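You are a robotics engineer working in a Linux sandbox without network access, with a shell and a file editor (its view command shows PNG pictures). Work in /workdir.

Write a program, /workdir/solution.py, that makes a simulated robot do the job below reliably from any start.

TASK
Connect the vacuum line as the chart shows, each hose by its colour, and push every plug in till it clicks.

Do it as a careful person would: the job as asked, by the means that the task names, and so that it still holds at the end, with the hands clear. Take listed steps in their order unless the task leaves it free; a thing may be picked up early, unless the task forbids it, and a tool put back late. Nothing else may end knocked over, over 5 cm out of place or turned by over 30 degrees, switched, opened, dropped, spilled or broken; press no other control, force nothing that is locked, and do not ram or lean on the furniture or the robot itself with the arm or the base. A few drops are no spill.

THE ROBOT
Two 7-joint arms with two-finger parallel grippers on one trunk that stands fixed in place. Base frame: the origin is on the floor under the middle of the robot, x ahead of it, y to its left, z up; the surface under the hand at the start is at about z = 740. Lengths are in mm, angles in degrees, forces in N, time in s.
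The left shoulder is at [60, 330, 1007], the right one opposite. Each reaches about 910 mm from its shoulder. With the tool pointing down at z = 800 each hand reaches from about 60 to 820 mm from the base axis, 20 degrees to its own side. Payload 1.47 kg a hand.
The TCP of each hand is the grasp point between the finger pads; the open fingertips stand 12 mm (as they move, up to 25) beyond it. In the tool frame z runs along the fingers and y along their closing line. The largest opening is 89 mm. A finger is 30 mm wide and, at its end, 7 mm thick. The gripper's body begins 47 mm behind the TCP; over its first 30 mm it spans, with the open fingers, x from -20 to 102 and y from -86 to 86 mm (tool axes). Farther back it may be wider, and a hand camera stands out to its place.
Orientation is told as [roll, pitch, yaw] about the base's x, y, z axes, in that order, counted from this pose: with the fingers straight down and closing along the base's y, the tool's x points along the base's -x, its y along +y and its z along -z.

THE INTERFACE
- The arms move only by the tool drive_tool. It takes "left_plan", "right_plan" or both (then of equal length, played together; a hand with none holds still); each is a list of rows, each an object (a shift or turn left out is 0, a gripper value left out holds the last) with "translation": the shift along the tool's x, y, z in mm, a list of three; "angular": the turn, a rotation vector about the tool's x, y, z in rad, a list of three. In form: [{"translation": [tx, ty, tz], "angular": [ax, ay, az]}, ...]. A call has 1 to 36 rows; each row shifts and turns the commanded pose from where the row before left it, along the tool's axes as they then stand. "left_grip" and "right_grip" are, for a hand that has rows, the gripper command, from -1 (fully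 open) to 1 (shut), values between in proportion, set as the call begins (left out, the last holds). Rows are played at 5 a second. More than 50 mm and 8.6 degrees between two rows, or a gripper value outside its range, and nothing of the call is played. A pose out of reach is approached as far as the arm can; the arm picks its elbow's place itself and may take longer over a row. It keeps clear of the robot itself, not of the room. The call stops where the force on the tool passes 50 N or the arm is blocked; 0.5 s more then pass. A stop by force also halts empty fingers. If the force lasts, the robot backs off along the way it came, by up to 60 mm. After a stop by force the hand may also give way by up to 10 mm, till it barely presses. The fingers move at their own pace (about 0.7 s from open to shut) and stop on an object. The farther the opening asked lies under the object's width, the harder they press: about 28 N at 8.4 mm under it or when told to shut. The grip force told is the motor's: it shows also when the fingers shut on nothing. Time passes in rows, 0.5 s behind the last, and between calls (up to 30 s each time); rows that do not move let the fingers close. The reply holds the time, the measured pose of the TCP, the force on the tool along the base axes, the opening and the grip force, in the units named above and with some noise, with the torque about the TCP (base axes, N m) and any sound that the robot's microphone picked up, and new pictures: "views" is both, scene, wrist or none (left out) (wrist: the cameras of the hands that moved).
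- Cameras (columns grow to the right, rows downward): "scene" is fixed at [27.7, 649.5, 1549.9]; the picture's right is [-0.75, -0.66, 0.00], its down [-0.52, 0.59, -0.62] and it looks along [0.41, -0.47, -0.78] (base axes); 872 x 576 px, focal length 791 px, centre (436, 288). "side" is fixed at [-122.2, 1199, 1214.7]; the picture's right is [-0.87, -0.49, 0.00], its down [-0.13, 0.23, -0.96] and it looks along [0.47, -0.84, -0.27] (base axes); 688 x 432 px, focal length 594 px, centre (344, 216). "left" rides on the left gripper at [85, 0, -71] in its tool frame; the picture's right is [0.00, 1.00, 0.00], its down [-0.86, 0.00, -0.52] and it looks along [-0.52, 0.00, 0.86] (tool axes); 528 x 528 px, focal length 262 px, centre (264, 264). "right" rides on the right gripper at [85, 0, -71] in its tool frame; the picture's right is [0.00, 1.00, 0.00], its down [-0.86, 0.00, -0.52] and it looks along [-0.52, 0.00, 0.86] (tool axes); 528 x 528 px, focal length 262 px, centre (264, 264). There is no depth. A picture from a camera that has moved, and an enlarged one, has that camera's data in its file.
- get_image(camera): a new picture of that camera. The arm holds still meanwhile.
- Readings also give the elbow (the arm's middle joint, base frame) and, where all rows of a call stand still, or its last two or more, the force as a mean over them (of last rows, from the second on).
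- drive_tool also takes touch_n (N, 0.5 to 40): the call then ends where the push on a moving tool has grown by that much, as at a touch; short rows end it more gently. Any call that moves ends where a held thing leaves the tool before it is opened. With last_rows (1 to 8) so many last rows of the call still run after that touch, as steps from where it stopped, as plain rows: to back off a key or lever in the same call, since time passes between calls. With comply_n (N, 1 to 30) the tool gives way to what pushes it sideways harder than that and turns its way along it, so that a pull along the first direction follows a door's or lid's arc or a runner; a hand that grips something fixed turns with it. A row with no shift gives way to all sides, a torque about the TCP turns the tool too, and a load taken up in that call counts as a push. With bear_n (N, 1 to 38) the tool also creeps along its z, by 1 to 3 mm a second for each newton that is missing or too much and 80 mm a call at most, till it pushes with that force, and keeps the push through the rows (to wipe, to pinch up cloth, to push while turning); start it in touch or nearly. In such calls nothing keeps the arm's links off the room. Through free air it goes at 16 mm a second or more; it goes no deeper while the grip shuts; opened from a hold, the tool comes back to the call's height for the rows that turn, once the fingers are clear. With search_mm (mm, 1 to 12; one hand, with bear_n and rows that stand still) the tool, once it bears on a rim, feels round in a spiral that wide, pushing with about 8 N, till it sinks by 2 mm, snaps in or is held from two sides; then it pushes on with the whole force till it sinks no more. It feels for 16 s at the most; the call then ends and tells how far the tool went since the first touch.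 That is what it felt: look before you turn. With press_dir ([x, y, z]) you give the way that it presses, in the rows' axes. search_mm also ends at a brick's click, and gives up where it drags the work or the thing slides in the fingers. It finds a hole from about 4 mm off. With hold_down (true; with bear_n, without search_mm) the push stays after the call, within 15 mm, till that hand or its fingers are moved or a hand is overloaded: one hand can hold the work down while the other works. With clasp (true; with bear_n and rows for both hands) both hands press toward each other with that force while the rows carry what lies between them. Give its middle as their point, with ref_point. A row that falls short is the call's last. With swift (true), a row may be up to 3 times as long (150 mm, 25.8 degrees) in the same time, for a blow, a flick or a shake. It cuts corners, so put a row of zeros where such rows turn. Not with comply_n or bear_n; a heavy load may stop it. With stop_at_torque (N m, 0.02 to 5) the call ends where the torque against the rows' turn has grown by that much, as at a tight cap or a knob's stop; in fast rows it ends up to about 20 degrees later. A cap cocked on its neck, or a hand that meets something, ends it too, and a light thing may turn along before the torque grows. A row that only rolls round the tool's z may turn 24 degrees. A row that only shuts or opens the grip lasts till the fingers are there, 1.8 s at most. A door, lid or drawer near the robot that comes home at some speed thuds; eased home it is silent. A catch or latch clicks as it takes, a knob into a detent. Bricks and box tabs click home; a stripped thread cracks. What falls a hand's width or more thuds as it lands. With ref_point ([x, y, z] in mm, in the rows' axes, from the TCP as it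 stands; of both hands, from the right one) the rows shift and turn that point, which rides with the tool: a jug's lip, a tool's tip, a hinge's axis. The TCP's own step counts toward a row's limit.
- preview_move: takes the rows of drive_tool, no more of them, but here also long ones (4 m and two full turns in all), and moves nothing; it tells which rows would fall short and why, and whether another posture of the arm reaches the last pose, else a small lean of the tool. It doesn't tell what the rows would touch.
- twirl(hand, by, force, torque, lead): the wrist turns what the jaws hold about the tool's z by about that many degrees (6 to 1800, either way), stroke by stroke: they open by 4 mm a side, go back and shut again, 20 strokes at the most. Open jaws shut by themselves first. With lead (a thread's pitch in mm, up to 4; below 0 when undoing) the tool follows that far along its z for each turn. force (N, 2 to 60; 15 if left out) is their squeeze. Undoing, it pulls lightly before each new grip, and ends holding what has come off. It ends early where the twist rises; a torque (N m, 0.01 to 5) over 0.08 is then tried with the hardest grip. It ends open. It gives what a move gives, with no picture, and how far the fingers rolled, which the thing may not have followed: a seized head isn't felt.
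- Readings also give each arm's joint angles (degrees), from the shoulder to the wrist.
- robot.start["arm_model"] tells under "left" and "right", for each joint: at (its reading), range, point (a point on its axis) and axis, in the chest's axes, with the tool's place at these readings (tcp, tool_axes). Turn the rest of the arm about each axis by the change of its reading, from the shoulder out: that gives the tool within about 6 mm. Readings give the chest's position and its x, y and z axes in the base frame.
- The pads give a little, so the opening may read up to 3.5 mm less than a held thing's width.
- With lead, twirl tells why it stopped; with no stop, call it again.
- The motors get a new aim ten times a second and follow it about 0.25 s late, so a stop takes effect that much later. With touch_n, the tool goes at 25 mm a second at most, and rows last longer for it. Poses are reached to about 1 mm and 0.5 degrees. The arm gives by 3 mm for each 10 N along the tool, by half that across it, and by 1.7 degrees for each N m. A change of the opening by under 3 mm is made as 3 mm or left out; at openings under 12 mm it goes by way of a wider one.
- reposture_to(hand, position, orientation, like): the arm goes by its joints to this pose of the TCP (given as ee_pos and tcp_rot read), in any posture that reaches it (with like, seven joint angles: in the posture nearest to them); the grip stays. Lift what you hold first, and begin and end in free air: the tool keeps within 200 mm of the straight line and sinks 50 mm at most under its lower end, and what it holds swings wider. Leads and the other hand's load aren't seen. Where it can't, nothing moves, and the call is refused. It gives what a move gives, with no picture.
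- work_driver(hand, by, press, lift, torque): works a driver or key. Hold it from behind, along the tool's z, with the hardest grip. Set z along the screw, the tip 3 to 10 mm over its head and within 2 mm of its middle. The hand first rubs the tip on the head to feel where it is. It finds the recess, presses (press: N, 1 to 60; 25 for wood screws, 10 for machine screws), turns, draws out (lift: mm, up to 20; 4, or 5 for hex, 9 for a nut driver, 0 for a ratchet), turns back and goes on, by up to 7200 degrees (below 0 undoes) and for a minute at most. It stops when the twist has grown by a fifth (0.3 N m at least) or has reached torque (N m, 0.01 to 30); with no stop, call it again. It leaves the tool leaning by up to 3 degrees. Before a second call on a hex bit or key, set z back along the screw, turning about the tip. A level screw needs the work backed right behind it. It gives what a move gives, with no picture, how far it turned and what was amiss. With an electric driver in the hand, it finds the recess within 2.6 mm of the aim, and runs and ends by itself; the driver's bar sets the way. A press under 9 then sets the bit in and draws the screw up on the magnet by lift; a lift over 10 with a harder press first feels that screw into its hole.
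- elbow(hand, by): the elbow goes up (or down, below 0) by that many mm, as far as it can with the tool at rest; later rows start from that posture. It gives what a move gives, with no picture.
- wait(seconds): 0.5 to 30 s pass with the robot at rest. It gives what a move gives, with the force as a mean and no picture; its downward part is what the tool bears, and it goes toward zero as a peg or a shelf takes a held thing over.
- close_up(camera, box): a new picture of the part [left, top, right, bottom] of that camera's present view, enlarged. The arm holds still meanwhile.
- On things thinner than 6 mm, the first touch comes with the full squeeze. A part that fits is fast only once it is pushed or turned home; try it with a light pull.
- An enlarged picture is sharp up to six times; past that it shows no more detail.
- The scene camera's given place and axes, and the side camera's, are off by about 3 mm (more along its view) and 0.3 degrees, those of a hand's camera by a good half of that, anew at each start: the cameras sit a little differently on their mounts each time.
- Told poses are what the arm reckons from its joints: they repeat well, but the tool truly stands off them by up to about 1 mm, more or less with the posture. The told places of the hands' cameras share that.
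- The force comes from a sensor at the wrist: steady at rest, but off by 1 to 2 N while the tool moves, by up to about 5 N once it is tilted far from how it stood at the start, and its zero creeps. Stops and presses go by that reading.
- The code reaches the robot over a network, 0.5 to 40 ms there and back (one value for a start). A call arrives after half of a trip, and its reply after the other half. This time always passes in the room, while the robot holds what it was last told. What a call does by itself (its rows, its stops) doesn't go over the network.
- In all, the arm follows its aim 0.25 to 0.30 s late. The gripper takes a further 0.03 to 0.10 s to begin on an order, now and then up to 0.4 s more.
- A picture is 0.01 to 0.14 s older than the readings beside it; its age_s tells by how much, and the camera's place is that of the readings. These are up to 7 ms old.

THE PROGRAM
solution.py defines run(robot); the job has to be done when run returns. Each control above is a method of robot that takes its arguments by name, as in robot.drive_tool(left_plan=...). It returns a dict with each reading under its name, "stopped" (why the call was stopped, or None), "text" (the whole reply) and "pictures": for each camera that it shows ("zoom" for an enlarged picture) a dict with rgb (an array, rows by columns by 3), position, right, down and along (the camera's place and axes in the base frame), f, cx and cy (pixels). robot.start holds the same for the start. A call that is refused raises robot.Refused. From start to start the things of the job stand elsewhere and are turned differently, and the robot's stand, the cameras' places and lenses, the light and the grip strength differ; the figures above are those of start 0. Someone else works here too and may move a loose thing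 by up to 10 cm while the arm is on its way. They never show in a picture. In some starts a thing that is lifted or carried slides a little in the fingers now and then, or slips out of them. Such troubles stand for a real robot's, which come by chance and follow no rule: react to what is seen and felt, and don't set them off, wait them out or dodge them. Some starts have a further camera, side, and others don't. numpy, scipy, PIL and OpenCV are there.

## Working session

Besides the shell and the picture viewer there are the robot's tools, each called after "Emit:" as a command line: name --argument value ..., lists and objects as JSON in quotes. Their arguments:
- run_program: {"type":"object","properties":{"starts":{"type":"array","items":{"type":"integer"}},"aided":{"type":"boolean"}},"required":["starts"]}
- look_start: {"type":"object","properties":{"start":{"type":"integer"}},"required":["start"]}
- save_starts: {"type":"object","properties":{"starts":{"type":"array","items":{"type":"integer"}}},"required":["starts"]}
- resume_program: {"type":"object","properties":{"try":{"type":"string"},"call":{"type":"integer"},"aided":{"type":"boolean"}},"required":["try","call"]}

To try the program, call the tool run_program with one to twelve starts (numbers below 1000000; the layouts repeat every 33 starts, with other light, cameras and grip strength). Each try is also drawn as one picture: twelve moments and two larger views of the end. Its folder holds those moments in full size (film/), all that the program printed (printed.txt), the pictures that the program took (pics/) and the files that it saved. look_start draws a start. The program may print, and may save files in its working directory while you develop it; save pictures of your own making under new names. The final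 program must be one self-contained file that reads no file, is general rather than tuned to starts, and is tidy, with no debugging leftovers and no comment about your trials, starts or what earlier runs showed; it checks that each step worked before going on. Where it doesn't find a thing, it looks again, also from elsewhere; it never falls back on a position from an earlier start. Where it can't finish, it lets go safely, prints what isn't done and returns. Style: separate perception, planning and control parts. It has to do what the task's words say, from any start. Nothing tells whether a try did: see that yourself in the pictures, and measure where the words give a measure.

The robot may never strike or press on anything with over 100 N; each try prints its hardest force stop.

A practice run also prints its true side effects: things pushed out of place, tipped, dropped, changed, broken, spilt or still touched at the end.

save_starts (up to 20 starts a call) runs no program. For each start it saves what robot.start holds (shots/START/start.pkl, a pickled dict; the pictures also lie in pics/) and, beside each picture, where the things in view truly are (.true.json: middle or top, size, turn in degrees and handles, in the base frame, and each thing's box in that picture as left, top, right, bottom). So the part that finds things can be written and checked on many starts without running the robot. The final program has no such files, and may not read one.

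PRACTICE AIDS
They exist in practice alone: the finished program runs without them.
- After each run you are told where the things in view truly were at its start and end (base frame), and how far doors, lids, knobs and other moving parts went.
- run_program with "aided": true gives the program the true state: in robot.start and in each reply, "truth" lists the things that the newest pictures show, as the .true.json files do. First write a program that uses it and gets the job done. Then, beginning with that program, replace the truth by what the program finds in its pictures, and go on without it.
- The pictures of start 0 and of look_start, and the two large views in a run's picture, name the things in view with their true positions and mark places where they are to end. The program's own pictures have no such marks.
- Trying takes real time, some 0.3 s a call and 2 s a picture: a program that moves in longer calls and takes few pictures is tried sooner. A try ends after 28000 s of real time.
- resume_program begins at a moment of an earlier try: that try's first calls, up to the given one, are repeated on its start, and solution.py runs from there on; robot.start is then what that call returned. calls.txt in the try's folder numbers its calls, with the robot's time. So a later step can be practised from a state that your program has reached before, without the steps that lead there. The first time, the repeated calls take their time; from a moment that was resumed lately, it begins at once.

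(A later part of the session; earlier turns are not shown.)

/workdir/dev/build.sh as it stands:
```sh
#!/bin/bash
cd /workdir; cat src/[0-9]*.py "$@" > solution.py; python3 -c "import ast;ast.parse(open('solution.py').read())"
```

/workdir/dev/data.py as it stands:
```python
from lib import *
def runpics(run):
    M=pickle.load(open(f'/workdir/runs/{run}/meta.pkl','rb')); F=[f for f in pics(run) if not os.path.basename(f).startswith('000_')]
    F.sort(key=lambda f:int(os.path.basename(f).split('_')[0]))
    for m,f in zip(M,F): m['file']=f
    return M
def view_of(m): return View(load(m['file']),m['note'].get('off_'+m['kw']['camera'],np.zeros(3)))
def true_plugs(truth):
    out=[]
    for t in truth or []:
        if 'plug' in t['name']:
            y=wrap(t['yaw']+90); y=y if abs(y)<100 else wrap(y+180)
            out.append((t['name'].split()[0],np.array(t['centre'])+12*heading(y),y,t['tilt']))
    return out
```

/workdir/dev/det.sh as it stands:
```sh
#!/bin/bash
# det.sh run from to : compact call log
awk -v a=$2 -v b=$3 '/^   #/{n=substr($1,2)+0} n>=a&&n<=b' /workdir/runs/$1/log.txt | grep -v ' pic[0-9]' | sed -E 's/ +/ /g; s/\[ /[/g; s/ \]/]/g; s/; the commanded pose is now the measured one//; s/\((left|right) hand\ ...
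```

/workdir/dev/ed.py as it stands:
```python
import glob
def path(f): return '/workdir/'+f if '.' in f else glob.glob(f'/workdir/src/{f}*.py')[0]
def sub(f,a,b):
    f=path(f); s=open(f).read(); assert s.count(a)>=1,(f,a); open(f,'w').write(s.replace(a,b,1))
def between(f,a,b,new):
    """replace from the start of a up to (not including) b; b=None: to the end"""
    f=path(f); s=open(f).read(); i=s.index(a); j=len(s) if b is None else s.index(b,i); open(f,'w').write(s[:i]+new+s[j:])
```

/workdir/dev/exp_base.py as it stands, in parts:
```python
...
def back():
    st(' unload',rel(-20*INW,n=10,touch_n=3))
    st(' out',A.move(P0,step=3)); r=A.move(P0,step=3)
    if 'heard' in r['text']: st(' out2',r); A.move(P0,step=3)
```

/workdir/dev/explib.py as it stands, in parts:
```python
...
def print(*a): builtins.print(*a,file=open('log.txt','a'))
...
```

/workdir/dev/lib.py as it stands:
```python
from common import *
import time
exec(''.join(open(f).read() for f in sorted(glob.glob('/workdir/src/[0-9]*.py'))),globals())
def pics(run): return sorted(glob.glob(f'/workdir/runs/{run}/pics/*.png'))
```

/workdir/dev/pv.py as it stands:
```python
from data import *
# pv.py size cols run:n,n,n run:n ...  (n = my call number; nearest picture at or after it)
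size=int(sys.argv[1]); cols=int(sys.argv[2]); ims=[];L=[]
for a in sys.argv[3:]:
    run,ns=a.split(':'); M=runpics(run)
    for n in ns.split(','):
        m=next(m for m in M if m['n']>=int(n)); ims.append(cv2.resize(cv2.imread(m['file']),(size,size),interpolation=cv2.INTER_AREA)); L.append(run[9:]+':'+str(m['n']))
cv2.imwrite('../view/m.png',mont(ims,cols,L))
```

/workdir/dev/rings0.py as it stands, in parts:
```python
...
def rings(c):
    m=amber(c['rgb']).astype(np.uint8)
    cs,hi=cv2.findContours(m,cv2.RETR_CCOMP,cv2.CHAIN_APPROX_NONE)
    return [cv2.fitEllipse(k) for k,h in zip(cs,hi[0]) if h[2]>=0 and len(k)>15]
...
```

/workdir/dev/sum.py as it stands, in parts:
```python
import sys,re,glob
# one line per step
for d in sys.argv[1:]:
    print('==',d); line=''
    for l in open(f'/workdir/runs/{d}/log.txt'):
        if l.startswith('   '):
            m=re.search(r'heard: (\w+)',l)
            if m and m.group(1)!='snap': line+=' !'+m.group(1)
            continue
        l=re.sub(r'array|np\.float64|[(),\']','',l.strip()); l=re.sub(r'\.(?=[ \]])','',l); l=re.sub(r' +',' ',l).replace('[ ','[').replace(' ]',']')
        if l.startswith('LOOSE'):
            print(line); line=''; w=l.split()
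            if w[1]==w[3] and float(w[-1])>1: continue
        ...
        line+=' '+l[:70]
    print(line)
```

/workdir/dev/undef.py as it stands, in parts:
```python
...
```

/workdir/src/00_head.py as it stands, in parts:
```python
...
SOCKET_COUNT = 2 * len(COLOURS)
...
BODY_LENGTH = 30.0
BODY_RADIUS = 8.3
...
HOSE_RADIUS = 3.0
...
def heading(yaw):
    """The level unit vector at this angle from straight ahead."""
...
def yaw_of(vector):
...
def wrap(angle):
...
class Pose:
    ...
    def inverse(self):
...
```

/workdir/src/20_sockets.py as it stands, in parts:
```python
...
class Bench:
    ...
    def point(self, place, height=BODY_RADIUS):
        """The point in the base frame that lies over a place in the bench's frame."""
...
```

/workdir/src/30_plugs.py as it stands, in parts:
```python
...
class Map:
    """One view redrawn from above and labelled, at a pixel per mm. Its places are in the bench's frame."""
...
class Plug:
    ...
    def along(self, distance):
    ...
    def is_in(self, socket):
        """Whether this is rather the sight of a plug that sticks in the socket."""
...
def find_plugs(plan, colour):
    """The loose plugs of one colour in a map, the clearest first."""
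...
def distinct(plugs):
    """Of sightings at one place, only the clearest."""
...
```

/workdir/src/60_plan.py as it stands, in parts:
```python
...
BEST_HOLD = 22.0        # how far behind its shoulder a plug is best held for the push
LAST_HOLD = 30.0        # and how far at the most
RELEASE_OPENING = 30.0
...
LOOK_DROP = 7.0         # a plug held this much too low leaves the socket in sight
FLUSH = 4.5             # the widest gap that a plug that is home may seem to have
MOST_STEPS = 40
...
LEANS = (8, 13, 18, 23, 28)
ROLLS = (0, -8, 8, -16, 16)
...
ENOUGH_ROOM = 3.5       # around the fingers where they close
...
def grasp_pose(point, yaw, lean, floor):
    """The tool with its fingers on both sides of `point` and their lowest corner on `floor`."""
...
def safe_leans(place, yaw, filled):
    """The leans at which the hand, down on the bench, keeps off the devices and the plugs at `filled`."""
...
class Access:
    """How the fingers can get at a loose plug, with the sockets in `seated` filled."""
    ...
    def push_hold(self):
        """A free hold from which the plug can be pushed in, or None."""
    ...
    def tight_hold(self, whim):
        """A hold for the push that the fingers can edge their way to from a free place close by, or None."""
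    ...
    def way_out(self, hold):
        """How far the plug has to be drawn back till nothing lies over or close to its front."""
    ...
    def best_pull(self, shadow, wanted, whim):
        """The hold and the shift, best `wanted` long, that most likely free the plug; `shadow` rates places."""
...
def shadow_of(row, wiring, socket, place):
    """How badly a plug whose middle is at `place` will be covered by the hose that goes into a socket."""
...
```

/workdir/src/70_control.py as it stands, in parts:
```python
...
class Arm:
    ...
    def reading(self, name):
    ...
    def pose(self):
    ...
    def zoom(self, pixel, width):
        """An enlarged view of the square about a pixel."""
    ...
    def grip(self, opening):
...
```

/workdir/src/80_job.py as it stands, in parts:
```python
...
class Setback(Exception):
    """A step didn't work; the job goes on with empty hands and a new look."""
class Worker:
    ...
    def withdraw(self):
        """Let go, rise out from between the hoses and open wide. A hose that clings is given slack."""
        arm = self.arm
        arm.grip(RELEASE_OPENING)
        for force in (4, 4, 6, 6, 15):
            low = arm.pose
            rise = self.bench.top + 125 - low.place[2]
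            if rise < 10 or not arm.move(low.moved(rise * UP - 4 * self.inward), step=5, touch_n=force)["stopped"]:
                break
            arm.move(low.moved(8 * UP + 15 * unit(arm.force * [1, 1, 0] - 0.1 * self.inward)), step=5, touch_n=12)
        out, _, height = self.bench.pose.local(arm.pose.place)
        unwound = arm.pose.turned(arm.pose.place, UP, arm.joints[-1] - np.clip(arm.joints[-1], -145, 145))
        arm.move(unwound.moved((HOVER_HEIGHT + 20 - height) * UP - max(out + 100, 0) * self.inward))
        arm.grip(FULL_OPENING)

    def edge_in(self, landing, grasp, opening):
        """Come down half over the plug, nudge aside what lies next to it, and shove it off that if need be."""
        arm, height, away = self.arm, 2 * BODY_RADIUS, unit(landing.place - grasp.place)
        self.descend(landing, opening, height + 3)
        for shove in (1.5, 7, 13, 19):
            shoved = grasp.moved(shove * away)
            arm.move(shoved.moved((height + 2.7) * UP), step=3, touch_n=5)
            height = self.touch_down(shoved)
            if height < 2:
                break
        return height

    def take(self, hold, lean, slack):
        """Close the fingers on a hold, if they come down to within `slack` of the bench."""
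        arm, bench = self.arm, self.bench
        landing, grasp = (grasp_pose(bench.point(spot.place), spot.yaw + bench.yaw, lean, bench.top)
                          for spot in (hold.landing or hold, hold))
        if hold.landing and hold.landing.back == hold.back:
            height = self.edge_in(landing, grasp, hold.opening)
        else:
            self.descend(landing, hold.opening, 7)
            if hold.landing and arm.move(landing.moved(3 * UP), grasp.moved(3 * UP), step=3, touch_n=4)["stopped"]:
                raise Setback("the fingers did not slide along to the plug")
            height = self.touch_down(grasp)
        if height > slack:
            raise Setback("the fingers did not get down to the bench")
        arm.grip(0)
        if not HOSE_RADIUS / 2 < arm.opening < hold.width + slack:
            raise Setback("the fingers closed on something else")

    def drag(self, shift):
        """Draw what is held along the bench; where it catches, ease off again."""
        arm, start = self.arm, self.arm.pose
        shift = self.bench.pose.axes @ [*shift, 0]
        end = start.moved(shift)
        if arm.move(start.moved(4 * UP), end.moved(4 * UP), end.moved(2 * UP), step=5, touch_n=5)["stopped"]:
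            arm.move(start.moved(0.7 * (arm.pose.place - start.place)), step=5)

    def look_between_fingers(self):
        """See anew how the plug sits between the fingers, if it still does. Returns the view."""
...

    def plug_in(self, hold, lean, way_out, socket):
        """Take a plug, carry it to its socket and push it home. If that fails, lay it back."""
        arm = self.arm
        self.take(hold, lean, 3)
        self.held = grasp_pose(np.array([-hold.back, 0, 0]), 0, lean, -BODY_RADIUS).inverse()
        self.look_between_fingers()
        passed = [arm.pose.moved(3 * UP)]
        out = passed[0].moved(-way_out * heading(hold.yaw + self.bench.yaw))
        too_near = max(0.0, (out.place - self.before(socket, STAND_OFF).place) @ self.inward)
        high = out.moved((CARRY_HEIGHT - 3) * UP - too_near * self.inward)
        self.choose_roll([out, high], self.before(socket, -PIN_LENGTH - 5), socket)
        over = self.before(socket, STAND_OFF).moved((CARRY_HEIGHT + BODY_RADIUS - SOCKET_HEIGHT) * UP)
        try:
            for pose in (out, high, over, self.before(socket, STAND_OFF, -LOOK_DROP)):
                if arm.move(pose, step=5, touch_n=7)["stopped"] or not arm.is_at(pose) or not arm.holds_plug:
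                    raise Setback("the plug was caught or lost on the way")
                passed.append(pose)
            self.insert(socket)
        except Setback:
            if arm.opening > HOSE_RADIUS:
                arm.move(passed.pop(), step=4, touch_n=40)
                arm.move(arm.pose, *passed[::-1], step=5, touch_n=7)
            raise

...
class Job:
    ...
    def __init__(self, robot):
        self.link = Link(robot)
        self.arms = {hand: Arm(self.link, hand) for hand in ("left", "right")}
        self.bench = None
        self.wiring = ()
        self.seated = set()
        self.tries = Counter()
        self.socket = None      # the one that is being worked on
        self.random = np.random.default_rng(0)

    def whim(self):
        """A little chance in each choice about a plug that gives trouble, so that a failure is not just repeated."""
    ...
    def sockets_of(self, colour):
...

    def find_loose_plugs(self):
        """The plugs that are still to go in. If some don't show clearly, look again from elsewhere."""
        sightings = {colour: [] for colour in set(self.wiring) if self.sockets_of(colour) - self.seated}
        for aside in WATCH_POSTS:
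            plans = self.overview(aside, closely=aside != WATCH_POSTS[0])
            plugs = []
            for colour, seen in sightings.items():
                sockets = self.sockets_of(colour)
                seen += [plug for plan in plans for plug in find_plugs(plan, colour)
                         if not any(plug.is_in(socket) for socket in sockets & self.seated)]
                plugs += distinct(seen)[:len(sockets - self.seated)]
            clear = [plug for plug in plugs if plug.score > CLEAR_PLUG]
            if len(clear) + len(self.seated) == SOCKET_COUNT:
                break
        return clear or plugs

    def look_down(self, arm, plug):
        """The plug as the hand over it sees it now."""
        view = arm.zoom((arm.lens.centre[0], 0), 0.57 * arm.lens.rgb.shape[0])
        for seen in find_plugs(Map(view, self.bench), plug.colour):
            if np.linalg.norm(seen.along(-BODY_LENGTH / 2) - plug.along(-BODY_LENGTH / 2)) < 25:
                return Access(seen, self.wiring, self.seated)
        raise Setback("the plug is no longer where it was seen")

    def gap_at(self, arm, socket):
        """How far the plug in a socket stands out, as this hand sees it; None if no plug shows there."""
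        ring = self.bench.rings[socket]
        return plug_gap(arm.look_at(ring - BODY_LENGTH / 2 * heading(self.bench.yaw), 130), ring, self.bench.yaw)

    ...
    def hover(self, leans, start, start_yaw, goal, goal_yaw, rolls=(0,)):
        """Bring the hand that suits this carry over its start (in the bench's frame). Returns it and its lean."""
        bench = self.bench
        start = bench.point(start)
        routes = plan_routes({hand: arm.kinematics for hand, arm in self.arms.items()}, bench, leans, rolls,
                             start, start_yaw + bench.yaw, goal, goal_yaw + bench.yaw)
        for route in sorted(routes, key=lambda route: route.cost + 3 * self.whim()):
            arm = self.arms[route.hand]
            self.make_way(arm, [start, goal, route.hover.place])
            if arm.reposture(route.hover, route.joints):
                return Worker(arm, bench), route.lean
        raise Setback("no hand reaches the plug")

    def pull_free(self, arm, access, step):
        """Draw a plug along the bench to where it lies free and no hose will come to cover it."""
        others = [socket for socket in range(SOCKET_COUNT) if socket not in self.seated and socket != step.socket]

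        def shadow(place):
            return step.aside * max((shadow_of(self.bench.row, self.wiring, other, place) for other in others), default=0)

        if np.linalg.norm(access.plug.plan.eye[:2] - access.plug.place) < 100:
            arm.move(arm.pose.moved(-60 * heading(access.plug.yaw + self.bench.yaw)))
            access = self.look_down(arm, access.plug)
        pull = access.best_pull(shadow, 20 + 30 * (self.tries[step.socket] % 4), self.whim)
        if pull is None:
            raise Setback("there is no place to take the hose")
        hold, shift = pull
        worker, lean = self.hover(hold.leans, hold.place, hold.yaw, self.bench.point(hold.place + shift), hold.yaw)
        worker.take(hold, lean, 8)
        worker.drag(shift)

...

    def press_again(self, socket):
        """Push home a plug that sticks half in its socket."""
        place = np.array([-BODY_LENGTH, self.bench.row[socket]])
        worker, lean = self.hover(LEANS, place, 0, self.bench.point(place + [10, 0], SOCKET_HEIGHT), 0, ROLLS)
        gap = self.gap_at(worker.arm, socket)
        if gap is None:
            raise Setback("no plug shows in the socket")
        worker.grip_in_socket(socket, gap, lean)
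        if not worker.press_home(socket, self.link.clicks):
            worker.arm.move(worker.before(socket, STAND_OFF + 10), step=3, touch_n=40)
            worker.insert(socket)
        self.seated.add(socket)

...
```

```bash
cd /workdir; python3 dev/sum.py 015_start49 016_start56 | cut -c1-250
```

```text
== 015_start49

 0 #5 blue [-25 -205] -2 -> 7 R 8 S 1.8 [0.1 1.6 -1] 0 87 hold None TIGHT 14.0 [-0 -12] -9.0 8 0.0 XX the fingers did not get down to the bench
 1 #25 blue [-16 -220] -12 -> 7 R 8 S 1.8 [0.4 0.5 -0] 0 87 hold None S 1.74 [1.2 1.2 -0] 1 87 hold None PULL 158.0 [-169 -226] 29 6.6 [-11 -38] L 8
 2 #44 blue [-24 -229] -16 -> 7 R 8 S 1.8 [0.3 1.6 -0] 0 87 hold None TIGHT 14.0 [0 -12] -5.7 8 0.0 XX the fingers did not get down to the bench
 3 #64 blue [-28 -243] -22 -> 7 R 8 S 1.8 [0.1 0.3 -0] 0 88 hold None S 1.74 [0.4 -0.6 -0] -1 88 hold None PULL 182.0 [-197 -252] 49 5.6 [-33 -23] L 8
 LOOSE 1 of 2 min score 1.42 4 #95 blue [-12 -227] -18 -> 7 R 8 S 1.8 [0.8 0.8 -0] 0 88 hold None TIGHT 14.0 [-0 -12] -5.3 13 15.0 XX the fingers did not get down to the bench
 LOOSE 1 of 2 min score 1.54 5 #128 blue [-13 -238] -16 -> 7 L 8 S 1.8 [2.7 -0.5 -4] -1 91 hold None S 1.64 [3.3 -0 -4] 0 91 hold None PULL 154.0 [-162 -232] 25 6.4 [-16 -45] L 8
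 6 #147 green [0 -216] 4 -> 8 L 8 S 1.42 [0.4 -1.8 -0] -2 90 hold None TIGHT 22.0 [0 12] -1.7 8 30.0 PUSH True [-0.5 -0.1 0.4]
 7 #192 blue [-11 -254] -22 -> 7 R 8 XX the plug is no longer where it was seen
 LOOSE 1 of 1 min score 0.98 8 #211 blue [-10 -254] -22 -> 7 R 8 XX the plug is no longer where it was seen
 LOOSE 1 of 1 min score 0.99 9 #230 blue [-10 -254] -21 -> 7 R 8 XX the plug is no longer where it was seen
 LOOSE 1 of 1 min score 0.98 10 #249 blue [-11 -254] -22 -> 7 R 8 S 1.52 [4.6 -3.8 -41] -5 103 hold None S 1.25 [17 -3.8 -41] -3 103 hold None PULL 162.0 [-170 -239] 22 5.0 [-18 -44] L 8
 11 #269 blue [-34 -263] 3 -> 7 L 8 S 1.8 [1.3 -0.3 -0] -1 90 hold 26.0 4.0 8 XX the fingers way down is barred
 12 #285 blue [-34 -263] 3 -> 7 L 8 S 1.8 [1.5 0.2 -0] 0 90 hold 30.0 6.0 8 XX the fingers way down is barred
 13 #301 blue [-33 -263] 3 -> 7 L 8 S 1.8 [1.3 -0.3 -0] -1 90 hold 26.0 5.0 8 XX the fingers way down is barred
 14 #317 blue [-34 -263] 3 -> 7 L 8 S 1.8 [1.3 -0.3 -0] -1 90 hold 26.0 5.0 8 XX the fingers way down is barred
 15 #333 blue [-34 -263] 3 -> 7 L 8 S 1.8 [1.3 -0.3 -0] -1 90 hold 26.0 5.0 8 XX the fingers way down is barred
 16 #349 blue [-35 -262] 5 -> 7 L 8 S 1.8 [1.6 -0.3 -0] -1 90 hold 26.0 5.4 8 XX the fingers way down is barred
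 17 #365 blue [-35 -263] 4 -> 7 L 8 S 1.8 [1.3 -0.3 -0] -1 90 hold 26.0 5.0 8 XX the fingers way down is barred
 18 #381 blue [-34 -263] 3 -> 7 L 8 S 1.8 [1.6 0.4 -0] 0 90 hold 26.0 4.2 8 XX the fingers way down is barred
 19 #397 blue [-34 -263] 4 -> 7 L 8 S 1.8 [1.3 -0.5 -0] 0 90 hold 26.0 5.0 8 XX the fingers way down is barred
 20 #413 blue [-35 -263] 4 -> 7 L 8 S 1.8 [1.6 0.2 -0] 0 90 hold 30.0 6.0 8 XX the fingers way down is barred
 21 #429 blue [-34 -263] 3 -> 7 L 8 S 1.8 [1 0 -0] 0 90 hold 30.0 6.0 8 XX the fingers way down is barred
 22 #445 blue [-34 -263] 4 -> 7 L 8 S 1.8 [1.1 0.1 -0] 0 90 hold 30.0 6.0 8 XX the fingers way down is barred
 23 #461 blue [-35 -263] 3 -> 7 L 8 S 1.8 [1.3 -0.3 -0] -1 90 hold 26.0 5.0 8 XX the fingers way down is barred
 24 #477 blue [-34 -263] 4 -> 7 L 8 S 1.8 [1.3 -0.3 -0] -1 90 hold 26.0 5.0 8 XX the fingers way down is barred
 25 #493 blue [-35 -264] 3 -> 7 L 8 S 1.8 [1.3 -0.3 -0] 0 90 hold 26.0 5.0 8 XX the fingers way down is barred
 26 #509 blue [-34 -263] 3 -> 7 L 8 S 1.8 [1.5 0.3 -0] 0 90 hold 30.0 6.0 8 XX the fingers way down is barred
 27 #525 blue [-34 -263] 3 -> 7 L 8 S 1.8 [1.4 0.2 -0] 0 90 hold 30.0 6.0 8 XX the fingers way down is barred
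 28 #541 blue [-35 -263] 3 -> 7 L 8 S 1.8 [1.4 0.3 -0] 0 90 hold 26.0 4.0 8 XX the fingers way down is barred
 29 #557 blue [-35 -263] 4 -> 7 L 8 S 1.8 [1.4 0.1 -0] 0 90 hold 30.0 6.0 8 XX the fingers way down is barred
 30 #573 blue [-35 -263] 3 -> 7 L 8 S 1.8 [1.4 0.2 -0] 0 90 hold 26.0 4.0 8 XX the fingers way down is barred
 31 #589 blue [-35 -263] 3 -> 7 L 8 S 1.8 [1.3 -0.3 -0] -1 90 hold 26.0 5.0 8 XX the fingers way down is barred
 32 #605 blue [-34 -263] 5 -> 7 L 8 S 1.8 [1.5 0.3 -0] 0 90 hold 26.0 5.0 8 XX the fingers way down is barred
 33 #621 blue [-35 -263] 4 -> 7 L 8 S 1.8 [1 -0.1 -0] 0 90 hold 26.0 5.0 8 XX the fingers way down is barred
 34 #637 blue [-34 -262] 6 -> 7 L 8 S 1.8 [1.5 0.3 -0] 0 90 hold 26.0 5.0 8 XX the fingers way down is barred
 35 #653 blue [-35 -263] 4 -> 7 L 8 S 1.8 [1.5 0.3 -0] 1 90 hold 30.0 6.0 8 XX the fingers way down is barred
 36 #669 blue [-35 -263] 4 -> 7 L 8 S 1.8 [1.5 0.2 -0] 0 90 hold 26.0 4.0 8 XX the fingers way down is barred
 37 #685 blue [-35 -263] 3 -> 7 L 8 S 1.8 [1.5 0.3 -0] 0 90 hold 26.0 4.0 8 XX the fingers way down is barred
 38 #701 blue [-35 -263] 4 -> 7 L 8 S 1.8 [1.5 0.3 -0] 0 90 hold 30.0 6.0 8 XX the fingers way down is barred
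 39 #717 blue [-33 -263] 3 -> 7 L 8 S 1.8 [1.3 -0.3 -0] -1 90 hold 26.0 5.0 8 XX the fingers way down is barred END real 1075
== 016_start56

 0 #5 blue [-99 -226] 31 -> 7 R 8 S 1.62 [0.5 0.4 0.2] 0 90 hold None TIGHT 26.0 [-16 -0] -4.0 8 43.0 ROLL 16 REGRIP 2.7 PUSH True [0.8 0.3 0.1] END real 494
```

```bash
cd /workdir; grep -n "heard" runs/015_start49/log.txt | awk '{print $2,$6,$NF}' | head; bash dev/det.sh 015_start49 160 190 130; bash dev/det.sh 015_start49 272 276 130; cd dev; python3 - <<'E'
from data import *
M=runpics('015_start49'); last=None
for m in M:
    t=[t for t in m['truth'] or [] if t['name'].startswith('green') and 'plug' in t['name'] and t['centre'][1]<-100]
    if t and m['n']>150:
        c=(tuple(t[0]['centre']),t[0]['yaw'],t[0]['tilt'])
        if last is None or abs(np.array(c[0])-last[0]).max()>0.6: print(m['n'],c); last=c
E
python3 pv.py 400 4 015_start49:150,161,175,195,272,280,95,98
```

```text
#170 press snap
 #160 l plug_in [465.2 -171.1 783.6] [-0.1 -9.5 2] F [-0.2 0.7 -0.4] w 16.7 28.3
 held 0.72 [0.2 0.2 -0.4] 1 err [-0.5 0.4 0.1 -1.4]
 ring [0.4 -0.3 -0.6]
 #162 l aim [470.8 -171.2 790] [0.1 -8.9 1.9] F [-0.6 0.5 -0.5] w 16.7 28.1
 #163 l insert [480.5 -171.4 790.4] [0 -8.9 2] F [-0.8 0.8 -0.9] w 16.7 27.5 row 8 : T
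 #164 l press [481.4 -171.5 790.7] [0.3 -8.6 2] F [-8 4.5 2.8] w 16.7 27.7
 #165 l press [485.5 -171 790.7] [-0.4 -8.8 1.9] F [-6 2.4 0.7] w 16.7 27.9
 #166 l press [486.5 -171 790.9] [0.2 -8.5 1.6] F [-10.9 3.1 0.8] w 16.7 27.6
 #167 l press [487.8 -170.9 790.9] [0.1 -8.5 1.7] F [-17.4 4.8 2.9] w 16.7 27.8
 #168 l press [488.2 -170.8 791.1] [-0.1 -8.2 1.7] F [-20 3.7 2.3] w 16.7 28.1
 #169 l press [488.7 -170.9 790.7] [0.2 -8.5 1.7] F [-24.2 4.4 2.6] w 16.3 28.4
 #170 l press [492.6 -170.7 790.9] [-0.3 -8.4 1.9] F [-20.2 -0.6 -0.4] w 16.3 27.6 heard: snap
 #171 l press [492.7 -171 790.9] [0.4 -8.3 1.9] F [-26.4 2.8 0.2] w 16.3 27.7
 #172 l press [492.7 -171 791] [0.3 -8.3 1.9] F [0.7 0.8 -0.6] w 16.3 28.1
PUSH True [-0.5 -0.1 0.4]
 #173 l withdraw [492 -171.6 791.2] [0.3 -8.3 1.9] F [-0.3 0.5 0.2] w 29.6 0.2
 #174 l withdraw [488.2 -171.1 856.9] [0.3 -8.2 1.9] F [-0.2 0.3 0] w 29.6 0.1
 #175 l withdraw [416 -173.5 973.1] [0.3 -8.3 1.9] F [-0.8 0.7 -0.1] w 29.6 0.1
 #176 l withdraw [416.1 -173.5 972.7] [0.3 -8.3 1.9] F [-0.9 0.6 -0.1] w 88.7 0.1
 #177 t=762.7 rep l reposture [335.5 298.9 1022.5] [0 0 -18.4] F [-0.3 0.3 -0.2] w 88.7 0.1
 #178 t=764.4 rep r reposture [351.5 -160.2 1023] [-0.1 0.1 2.1] F [0.1 0.2 0.1] w 88.4 0.0
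 #181 t=765.9 rep r reposture [349.4 -100.5 1022.8] [-0.1 0.2 2] F [0.2 0.6 0.2] w 88.4 0.0
 #182 t=766.9 rep l reposture [337.9 238.1 1022.9] [0 0 -30] F [-0.6 0.3 0.1] w 88.7 0.1
 #187 t=769.2 rep l reposture [331.9 398.1 1022.5] [0.1 -0.1 2.2] F [-0.1 0.1 0.4] w 88.7 0.0
 #188 t=770.5 rep r reposture [354.5 -261.2 1022] [0.1 0 1.4] F [-0.2 0.4 0.1] w 88.4 0.0
SEEN 1.8 (array([1.3, -0.3, -0]), -1, 90) hold (26.0, 4.0, 8)
 #273 l descend [453.1 -194.5 869.1] [-0.3 -8.2 5.1] F [-0.6 0.5 -0.1] w 21.1 0.0
 #274 l descend [453.7 -194.8 786] [0 -8.1 5.6] F [-0.5 0.2 2] w 21.1 0.2 row 20 : T
SETBACK the fingers' way down is barred
 #275 l withdraw [453.5 -195 786.4] [-0.1 -8.1 5.5] F [0.7 -1.6 1.6] w 29.9 0.0
 #276 l withdraw [452.4 -195.2 792] [-0.1 -8 5.5] F [-0.3 -1.5 -0.3] w 29.9 0.1 row 3 : T
156 ((503.0, -144.0, 741.0), -84.0, 90)
161 ((478.0, -171.0, 765.0), -88.0, 92)
179 ((505.0, -171.0, 772.0), -88.0, 90)
283 ((505.0, -170.0, 773.0), -90.0, 89)
331 ((504.0, -170.0, 773.0), -90.0, 89)
411 ((504.0, -170.0, 772.0), -90.0, 90)
443 ((504.0, -170.0, 773.0), -90.0, 89)
523 ((503.0, -170.0, 773.0), -90.0, 90)
539 ((503.0, -170.0, 772.0), -89.0, 91)
555 ((503.0, -170.0, 773.0), -90.0, 89)
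571 ((503.0, -170.0, 772.0), -89.0, 90)
587 ((503.0, -170.0, 773.0), -90.0, 89)
683 ((502.0, -170.0, 772.0), -90.0, 91)
699 ((502.0, -170.0, 773.0), -90.0, 90)
715 ((502.0, -170.0, 772.0), -90.0, 90)
```

View /workdir/view/m.png

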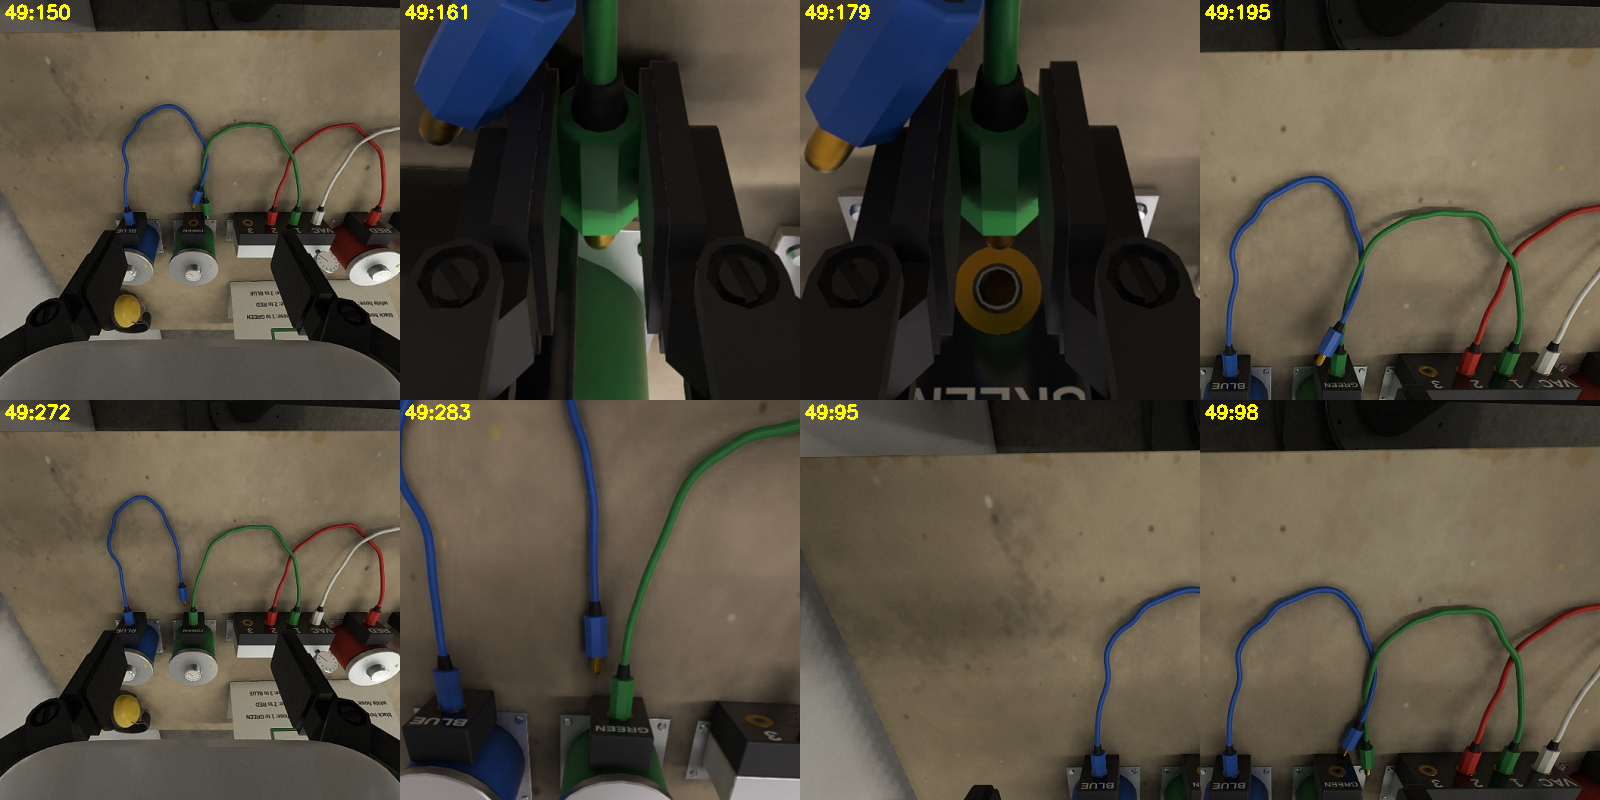

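```bash
cd /workdir
bash dev/det.sh 015_start49 10 17 110; bash dev/det.sh 015_start49 50 56 110; cat runs/01[23]*/log.txt | grep "^   gap" | awk '$3!="None"{print $3}' | sort -n | awk '{a[NR]=$1} END{print NR,a[1],a[int(NR*.05)],a[int(NR*.5)],a[int(NR*.95)],a[NR-2],a[NR-1],a[NR]}'; bash dev/det.sh 016_start56 9 45 120 | grep -v "^ gap"
```

```text
 #10 r edge_in [469.4 -131.9 779] [-0.6 -7.9 -3.2] F [-0.4 0.2 0.5] w 21.8 0.0
 #11 r touch_down [469.7 -132.1 771.6] [-0.3 -8.2 -3.2] F [-0.4 -0.1 0.4] w 21.8 0.0 row 8 : T
 #12 r edge_in [470 -136.5 774.1] [0.1 -7.9 -3.3] F [-0.5 0.3 0.5] w 21.8 0.1
 #13 r touch_down [469.9 -136 765.8] [0.2 -7.9 -3.3] F [-0.5 0 2.8] w 21.8 0.1 row 9 : T
 #14 r edge_in [468.2 -143.8 767.9] [0.1 -7.9 -3.3] F [-0.5 0.6 1.2] w 22.1 0.6
 #15 r touch_down [468.7 -143.3 766.2] [0.2 -7.9 -3.3] F [-0.8 0 2.6] w 21.8 0.0 row 5 : T
 #16 r edge_in [469 -149.2 768.1] [-0.2 -8.2 -3.2] F [-0.4 0.4 1.2] w 21.8 0.4
 #17 r touch_down [469.1 -148.9 766.9] [-0.2 -8.3 -3.2] F [-0.3 0.3 2] w 22.1 0.6 row 4 : T
SETBACK the fingers did not get down to the bench
 #50 r touch_down [471.9 -152.6 769.5] [0 -8 -13.8] F [-0.3 0.3 1] w 21.8 0.1 row 9 : T
 #51 r edge_in [470.6 -158.3 772.3] [-0.1 -7.9 -13.8] F [-0.6 0.4 0.8] w 21.8 0.7
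 #52 r touch_down [470.9 -157.6 767.4] [0 -7.9 -13.8] F [-1 0.5 2.7] w 21.8 0.1 row 7 : T
 #53 r edge_in [468.8 -164.2 769.2] [0.3 -8.1 -13.8] F [-0.3 0.6 1.7] w 21.8 0.1
 #54 r touch_down [469 -164.3 768] [0.4 -8.2 -13.8] F [-0.7 0.3 1.7] w 21.8 0.1 row 4 : T
 #55 r edge_in [467.6 -170.1 770.2] [0 -7.9 -14.3] F [-0.5 0.5 0.6] w 21.8 0.1
 #56 r touch_down [468.4 -169.3 768.1] [0.1 -8.2 -14] F [-1.1 0.2 1.8] w 21.8 0.0 row 4 : T
SETBACK the fingers did not get down to the bench
170 -4.2 -2.3 -0.5 0.9 1.6 1.8 2.0
 #9 r descend [488.7 -261.2 766.3] [-0.2 -8.1 41.4] F [0.4 0.7 0.4] w 21.6 0.1
 #10 r take [501.2 -250.2 761.7] [-0.2 -8.1 41.4] F [-0.2 0.5 0.1] w 21.6 0.2
 #11 r touch_down [501 -250.5 758.8] [0.4 -7.7 41.3] F [0.3 0.3 0.5] w 21.6 0.0 row 4 : T
 #12 r take [500.9 -250.5 758.8] [0.5 -7.7 41.3] F [-0.3 0.6 0.5] w 16.3 27.9
 held 0.6 [-1.7 0.1 -0.3] -2 err [-1.9 0.4 -0.1 -2.1]
ROLL 16
 #14 r plug_in [468.6 -277.8 762.2] [0.5 -7.7 41.3] F [0 0.9 -0.1] w 16.3 27.9
 #15 r plug_in [468.5 -278.9 813.2] [0.5 -7.7 41.3] F [0.4 0.9 0] w 16.3 28.4
 #16 r plug_in [552.8 -137.3 810.9] [16.3 -9.4 6.6] F [0.2 0.8 -0.3] w 16.8 28.1
 #17 r plug_in [551.6 -135.9 781.8] [16.3 -9.4 6.5] F [0 0.6 -0.5] w 16.8 28.4
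 held 0.63 [1.3 -0.1 -0.3] 1 err [-1 0.2 0.4 -0.9]
 ring [-0.8 0.2 -0.6]
 #19 r aim [557 -136.7 788.6] [15.9 -8.5 6.8] F [0.3 0.5 -0.4] w 16.8 27.9
 #20 r insert [566.5 -135.4 789.1] [16.4 -8.3 7.3] F [0.4 0.4 -0.6] w 16.8 28.2 row 7 : T
 #21 r press [567.1 -135.5 788.9] [16.4 -8 7.4] F [-8.9 -2.2 3.1] w 16.8 28.3
 #22 r press [571.7 -134.6 789] [16.3 -8 7.5] F [-7.4 -1.6 1.8] w 16.8 27.1
 #23 r press [572.9 -134.3 789] [16.2 -7.8 7.3] F [-14.6 -3.6 4.2] w 16.8 28.1
 #24 r press [573.5 -134.2 788.7] [16.3 -8 7.4] F [-20.1 -3.5 4.5] w 16.8 27.7
 #25 r press [574 -134 788.6] [16.3 -7.6 7.5] F [-23.4 -4.1 3.4] w 16.8 28.4
 #26 r press [574.1 -133.9 788.4] [16.3 -7.7 7.6] F [-24.4 -4.5 1.2] w 16.8 27.5
 #27 r press [574.5 -133.7 788.1] [16.5 -7.9 7.3] F [-28.2 -5 2.7] w 16.8 28.2
 #28 r press [574.7 -133.8 788.1] [16.6 -7.7 7.3] F [-29.7 -5.1 1] w 16.8 28.3
 #29 r press [574.7 -133.8 788] [16.5 -7.8 7.5] F [-31.8 -5.7 1.9] w 16.8 27.7
 #30 r press [574.7 -133.7 787.9] [16.4 -8 7.3] F [-31.6 -4.4 0.4] w 16.8 28.2
 #31 r press [574.8 -133.7 788.2] [16.3 -7.7 7.4] F [-0.2 0.7 0.2] w 16.8 28.4
 held 0.64 [1.3 0.2 0.2] 3 err [0.9 0.2 -0.9 -0.1]
 #33 r press_home [574.3 -133.6 787.8] [16.4 -8.1 7.3] F [-0.2 1.2 -0.2] w 23.6 0.0
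REGRIP 2.7
 #34 r grip_in_socket [579 -132.4 785.7] [16.3 -7.7 7.4] F [0 1.2 -0.3] w 23.6 0.0
 #35 r grip_in_socket [579.9 -131.8 785.9] [16.3 -7.7 6.9] F [0.5 0.8 -0.4] w 16.8 27.6
 held 0.67 [-0.5 0.4 -0] 2 err [0.1 0.5 -0.3 -0.3]
 #37 r press [579.9 -131.9 786] [16.3 -7.6 7] F [-11 -2.4 6.3] w 16.8 28.5
 #38 r press [580.1 -131.9 786.2] [16.1 -7.1 7.3] F [-19.5 -4 7.1] w 16.8 27.7
 #39 r press [580.3 -131.9 786.4] [16.3 -6.7 7.2] F [-24.5 -5.3 6.8] w 16.8 28.1
 #40 r press [582.8 -131.3 786.1] [16 -7.3 7.2] F [-19.2 -3.2 0.9] w 16.8 27.7 heard: snap
 #41 r press [584 -131.3 786.2] [16.4 -7 7] F [-26.9 -4.8 4.4] w 16.8 27.7
 #42 r press [584.1 -131.3 786.2] [16.2 -7 7.2] F [1.5 1.4 1] w 16.8 28.0
PUSH True [0.8 0.3 0.1]
 #43 r withdraw [583.2 -131.4 785.6] [16.2 -7 7.2] F [0.1 1.2 -0.5] w 30.4 0.1
 #44 r withdraw [579.4 -132.4 857.1] [16.2 -7 7.2] F [-0.1 0.8 -0.1] w 30.4 0.0
 #45 r withdraw [507.2 -143.9 971.8] [16.1 -7 20.5] F [-0.5 1.1 -0.3] w 30.4 0.1
```

```bash
cd /workdir/dev; python3 - <<'E'
from ed import *
sub('80_job','(1.5, 7, 13, 19)','(1.5, 7, 13)')
sub('60_plan','FLUSH = 4.5 ','FLUSH = 2.5 ')
sub('80_job','''        arm.grip(RELEASE_OPENING)
        for force''','''        if arm.reading("finger_force") > 3:
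            arm.grip(min(arm.opening + 12, RELEASE_OPENING))
        for force''')
sub('80_job','''    def take(self, hold, lean, slack):
        """Close the fingers on a hold, if they come down to within `slack` of the bench."""''','''    def take(self, hold, lean):
        """Close the fingers on a hold. Where it is cramped, they may come to rest on a hose beside it."""''')
between('80_job','        if height > slack:','    def drag','''        if height > (3 if hold.back <= LAST_HOLD and hold.room >= ENOUGH_ROOM else 8):
            raise Setback("the fingers did not get down to the bench")
        arm.grip(0)
        if not HOSE_RADIUS / 2 < arm.opening < hold.width + 8:
            raise Setback("the fingers closed on something else")
        self.held = grasp_pose(np.array([-hold.back, 0, 0]), 0, lean, height - BODY_RADIUS).inverse()

''')
between('80_job','    def plug_in','        self.look_between_fingers()\n        passed','''    def plug_in(self, way_out, socket):
        """Draw the held plug back by `way_out`, carry it to its socket and push it home; or else lay it back."""
        arm = self.arm
''')
sub('80_job','-way_out * heading(hold.yaw + self.bench.yaw))','way_out * heading(yaw_of(arm.pose.axes[:, 0])))')
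sub('80_job','worker.take(hold, lean, 8)','worker.take(hold, lean)')
between('80_job','        for seen in find_plugs(Map(view','    def gap_at','''        def distance(seen):
            return np.linalg.norm(seen.along(-BODY_LENGTH / 2) - plug.along(-BODY_LENGTH / 2)) + abs(wrap(seen.yaw - plug.yaw))

        seen = min(self.loose_plugs_in(Map(view, self.bench), plug.colour), key=distance, default=None)
        if seen is None or distance(seen) > 55:
            raise Setback("the plug is no longer where it was seen")
        return Access(seen, self.wiring, self.seated)

''')
sub('80_job','''        view = arm.zoom((arm.lens.centre[0], 0), 0.57 * arm.lens.rgb.shape[0])
        def distance(seen):
            return np.linalg.norm(seen.along(-BODY_LENGTH / 2) - plug.along(-BODY_LENGTH / 2)) + abs(wrap(seen.yaw - plug.yaw))

''','''        def distance(seen):
            return np.linalg.norm(seen.place - plug.place) + abs(wrap(seen.yaw - plug.yaw))

        view = arm.zoom((arm.lens.centre[0], 0), 0.57 * arm.lens.rgb.shape[0])
''')
sub('80_job','''    def find_loose_plugs''','''    def loose_plugs_in(self, plan, colour):
        return [plug for plug in find_plugs(plan, colour)
                if not any(plug.is_in(socket) for socket in self.sockets_of(colour) & self.seated)]

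    def find_loose_plugs''')
between('80_job','                sockets = self.sockets_of(colour)\n','            clear = ','''                seen += [plug for plan in plans for plug in self.loose_plugs_in(plan, colour)]
                plugs += distinct(seen)[:len(self.sockets_of(colour) - self.seated)]
''')
between('80_job','    def pull_free','    def press_again','''    def pull_free(self, step):
        """Draw a plug along the bench to where it lies free and no hose will come to cover it."""
        bench, plug = self.bench, step.plug
        others = [socket for socket in range(SOCKET_COUNT) if socket not in self.seated and socket != step.socket]

        def shadow(place):
            return step.aside * max((shadow_of(bench.row, self.wiring, other, place) for other in others), default=0)

        self.stubborn.discard(step.socket)
        behind = plug.along(-80)
        worker, _ = self.hover(LEANS, behind, plug.yaw, bench.point(behind), plug.yaw)
        pull = self.look_down(worker.arm, plug).best_pull(shadow, 20 + 15 * (self.tries[step.socket] % 7), self.whim)
        if pull is None:
            raise Setback("there is no place to take the hose")
        hold, shift = pull
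        worker, lean = self.hover(hold.leans, hold.place, hold.yaw, bench.point(hold.place + shift), hold.yaw)
        worker.take(hold, lean)
        worker.drag(shift)

    def connect(self, step):
        """Put one plug in. Unless the fingers get hold of it, it counts as stubborn."""
        bench, plug = self.bench, step.plug
        self.stubborn.add(step.socket)
        leans = safe_leans(plug.along(-BEST_HOLD - 4), plug.yaw, bench.row[sorted(self.seated)]) or LEANS
        goal = bench.rings[step.socket] - BEST_HOLD * heading(bench.yaw)
        worker, least = self.hover(leans, plug.along(-BEST_HOLD), plug.yaw, goal, 0, ROLLS)
        access = self.look_down(worker.arm, plug)
        hold = access.push_hold() or access.tight_hold(self.whim)
        if hold is None:
            return self.pull_free(step)
        worker.take(hold, next((lean for lean in hold.leans if lean >= least), hold.leans[-1]))
        if self.whim() < 0.5:
            self.stubborn.discard(step.socket)
        worker.plug_in(access.way_out(hold), step.socket)
        self.seated.add(step.socket)

''')
E
sed -n '/    def run(self)/,$p' ../src/80_job.py
```

```text
    def run(self):
        views = self.survey()
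        self.read_wiring()
        self.touch_bench(views)
        failed = []
        for _ in range(MOST_STEPS):
            doubted = range(SOCKET_COUNT) if len(self.seated) == SOCKET_COUNT else failed
            half_in = self.inspect(doubted) if doubted else []
            if len(self.seated) == SOCKET_COUNT:
                return
            if half_in:
                self.socket, action = half_in[0], partial(self.press_again, half_in[0])
            else:
                plugs = self.find_loose_plugs()
                if not plugs:
                    raise GiveUp("a plug was not found")
                step = next_step(plugs, self.wiring, self.seated, self.tries)
                self.socket, action = step.socket, partial(self.connect, step)
            try:
                action()
                failed = []
            except (Setback, self.link.robot.Refused):
                failed = [self.socket]
            self.tries[self.socket] += 1
            self.clear_hands()
        raise GiveUp("too many steps went wrong")


def run(robot):
    job = Job(robot)
    try:
        job.run()
    except (GiveUp, Setback, robot.Refused) as reason:
        missing = [str(socket + 1) for socket in range(SOCKET_COUNT) if socket not in job.seated]
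        print(f"Not done: {reason}. Sockets, counted from the left, with no plug home: {', '.join(missing)}.")
        job.clear_hands()
```

```bash
cd /workdir/dev; python3 - <<'E'
from ed import *
sub('80_job','''        """Put one plug in. Unless the fingers get hold of it, it counts as stubborn."""
        bench, plug = self.bench, step.plug
        self.stubborn.add(step.socket)
''','''        """Put one plug in. If it can't be taken for that, or has failed again and again, it is drawn free first."""
        bench, plug = self.bench, step.plug
        if step.aside or step.socket in self.stubborn:
            return self.pull_free(step)
        self.stubborn.add(step.socket)
''')
sub('80_job','if self.whim() < 0.5:','if self.tries[step.socket] < 2:')
sub('80_job','''        self.seated.add(step.socket)
''','''        self.seated.add(step.socket)
        self.stubborn.discard(step.socket)
''')
sub('80_job','''        self.socket = None ''','''        self.stubborn = set()   # the sockets whose plug is to be drawn elsewhere before the next try
        self.socket = None ''')
sub('80_job','''        for route in sorted(routes, key=lambda route: route.cost + 3 * self.whim()):
''','''        for route in routes:
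            route.cost += 0.01 * abs(route.joints - self.arms[route.hand].joints).sum() + 3 * self.whim()
        for route in sorted(routes, key=lambda route: route.cost):
''')
E
cd ..; dev/build.sh dev/hooks.py dev/hooks2.py; python3 dev/undef.py
```

```text
unused []
```

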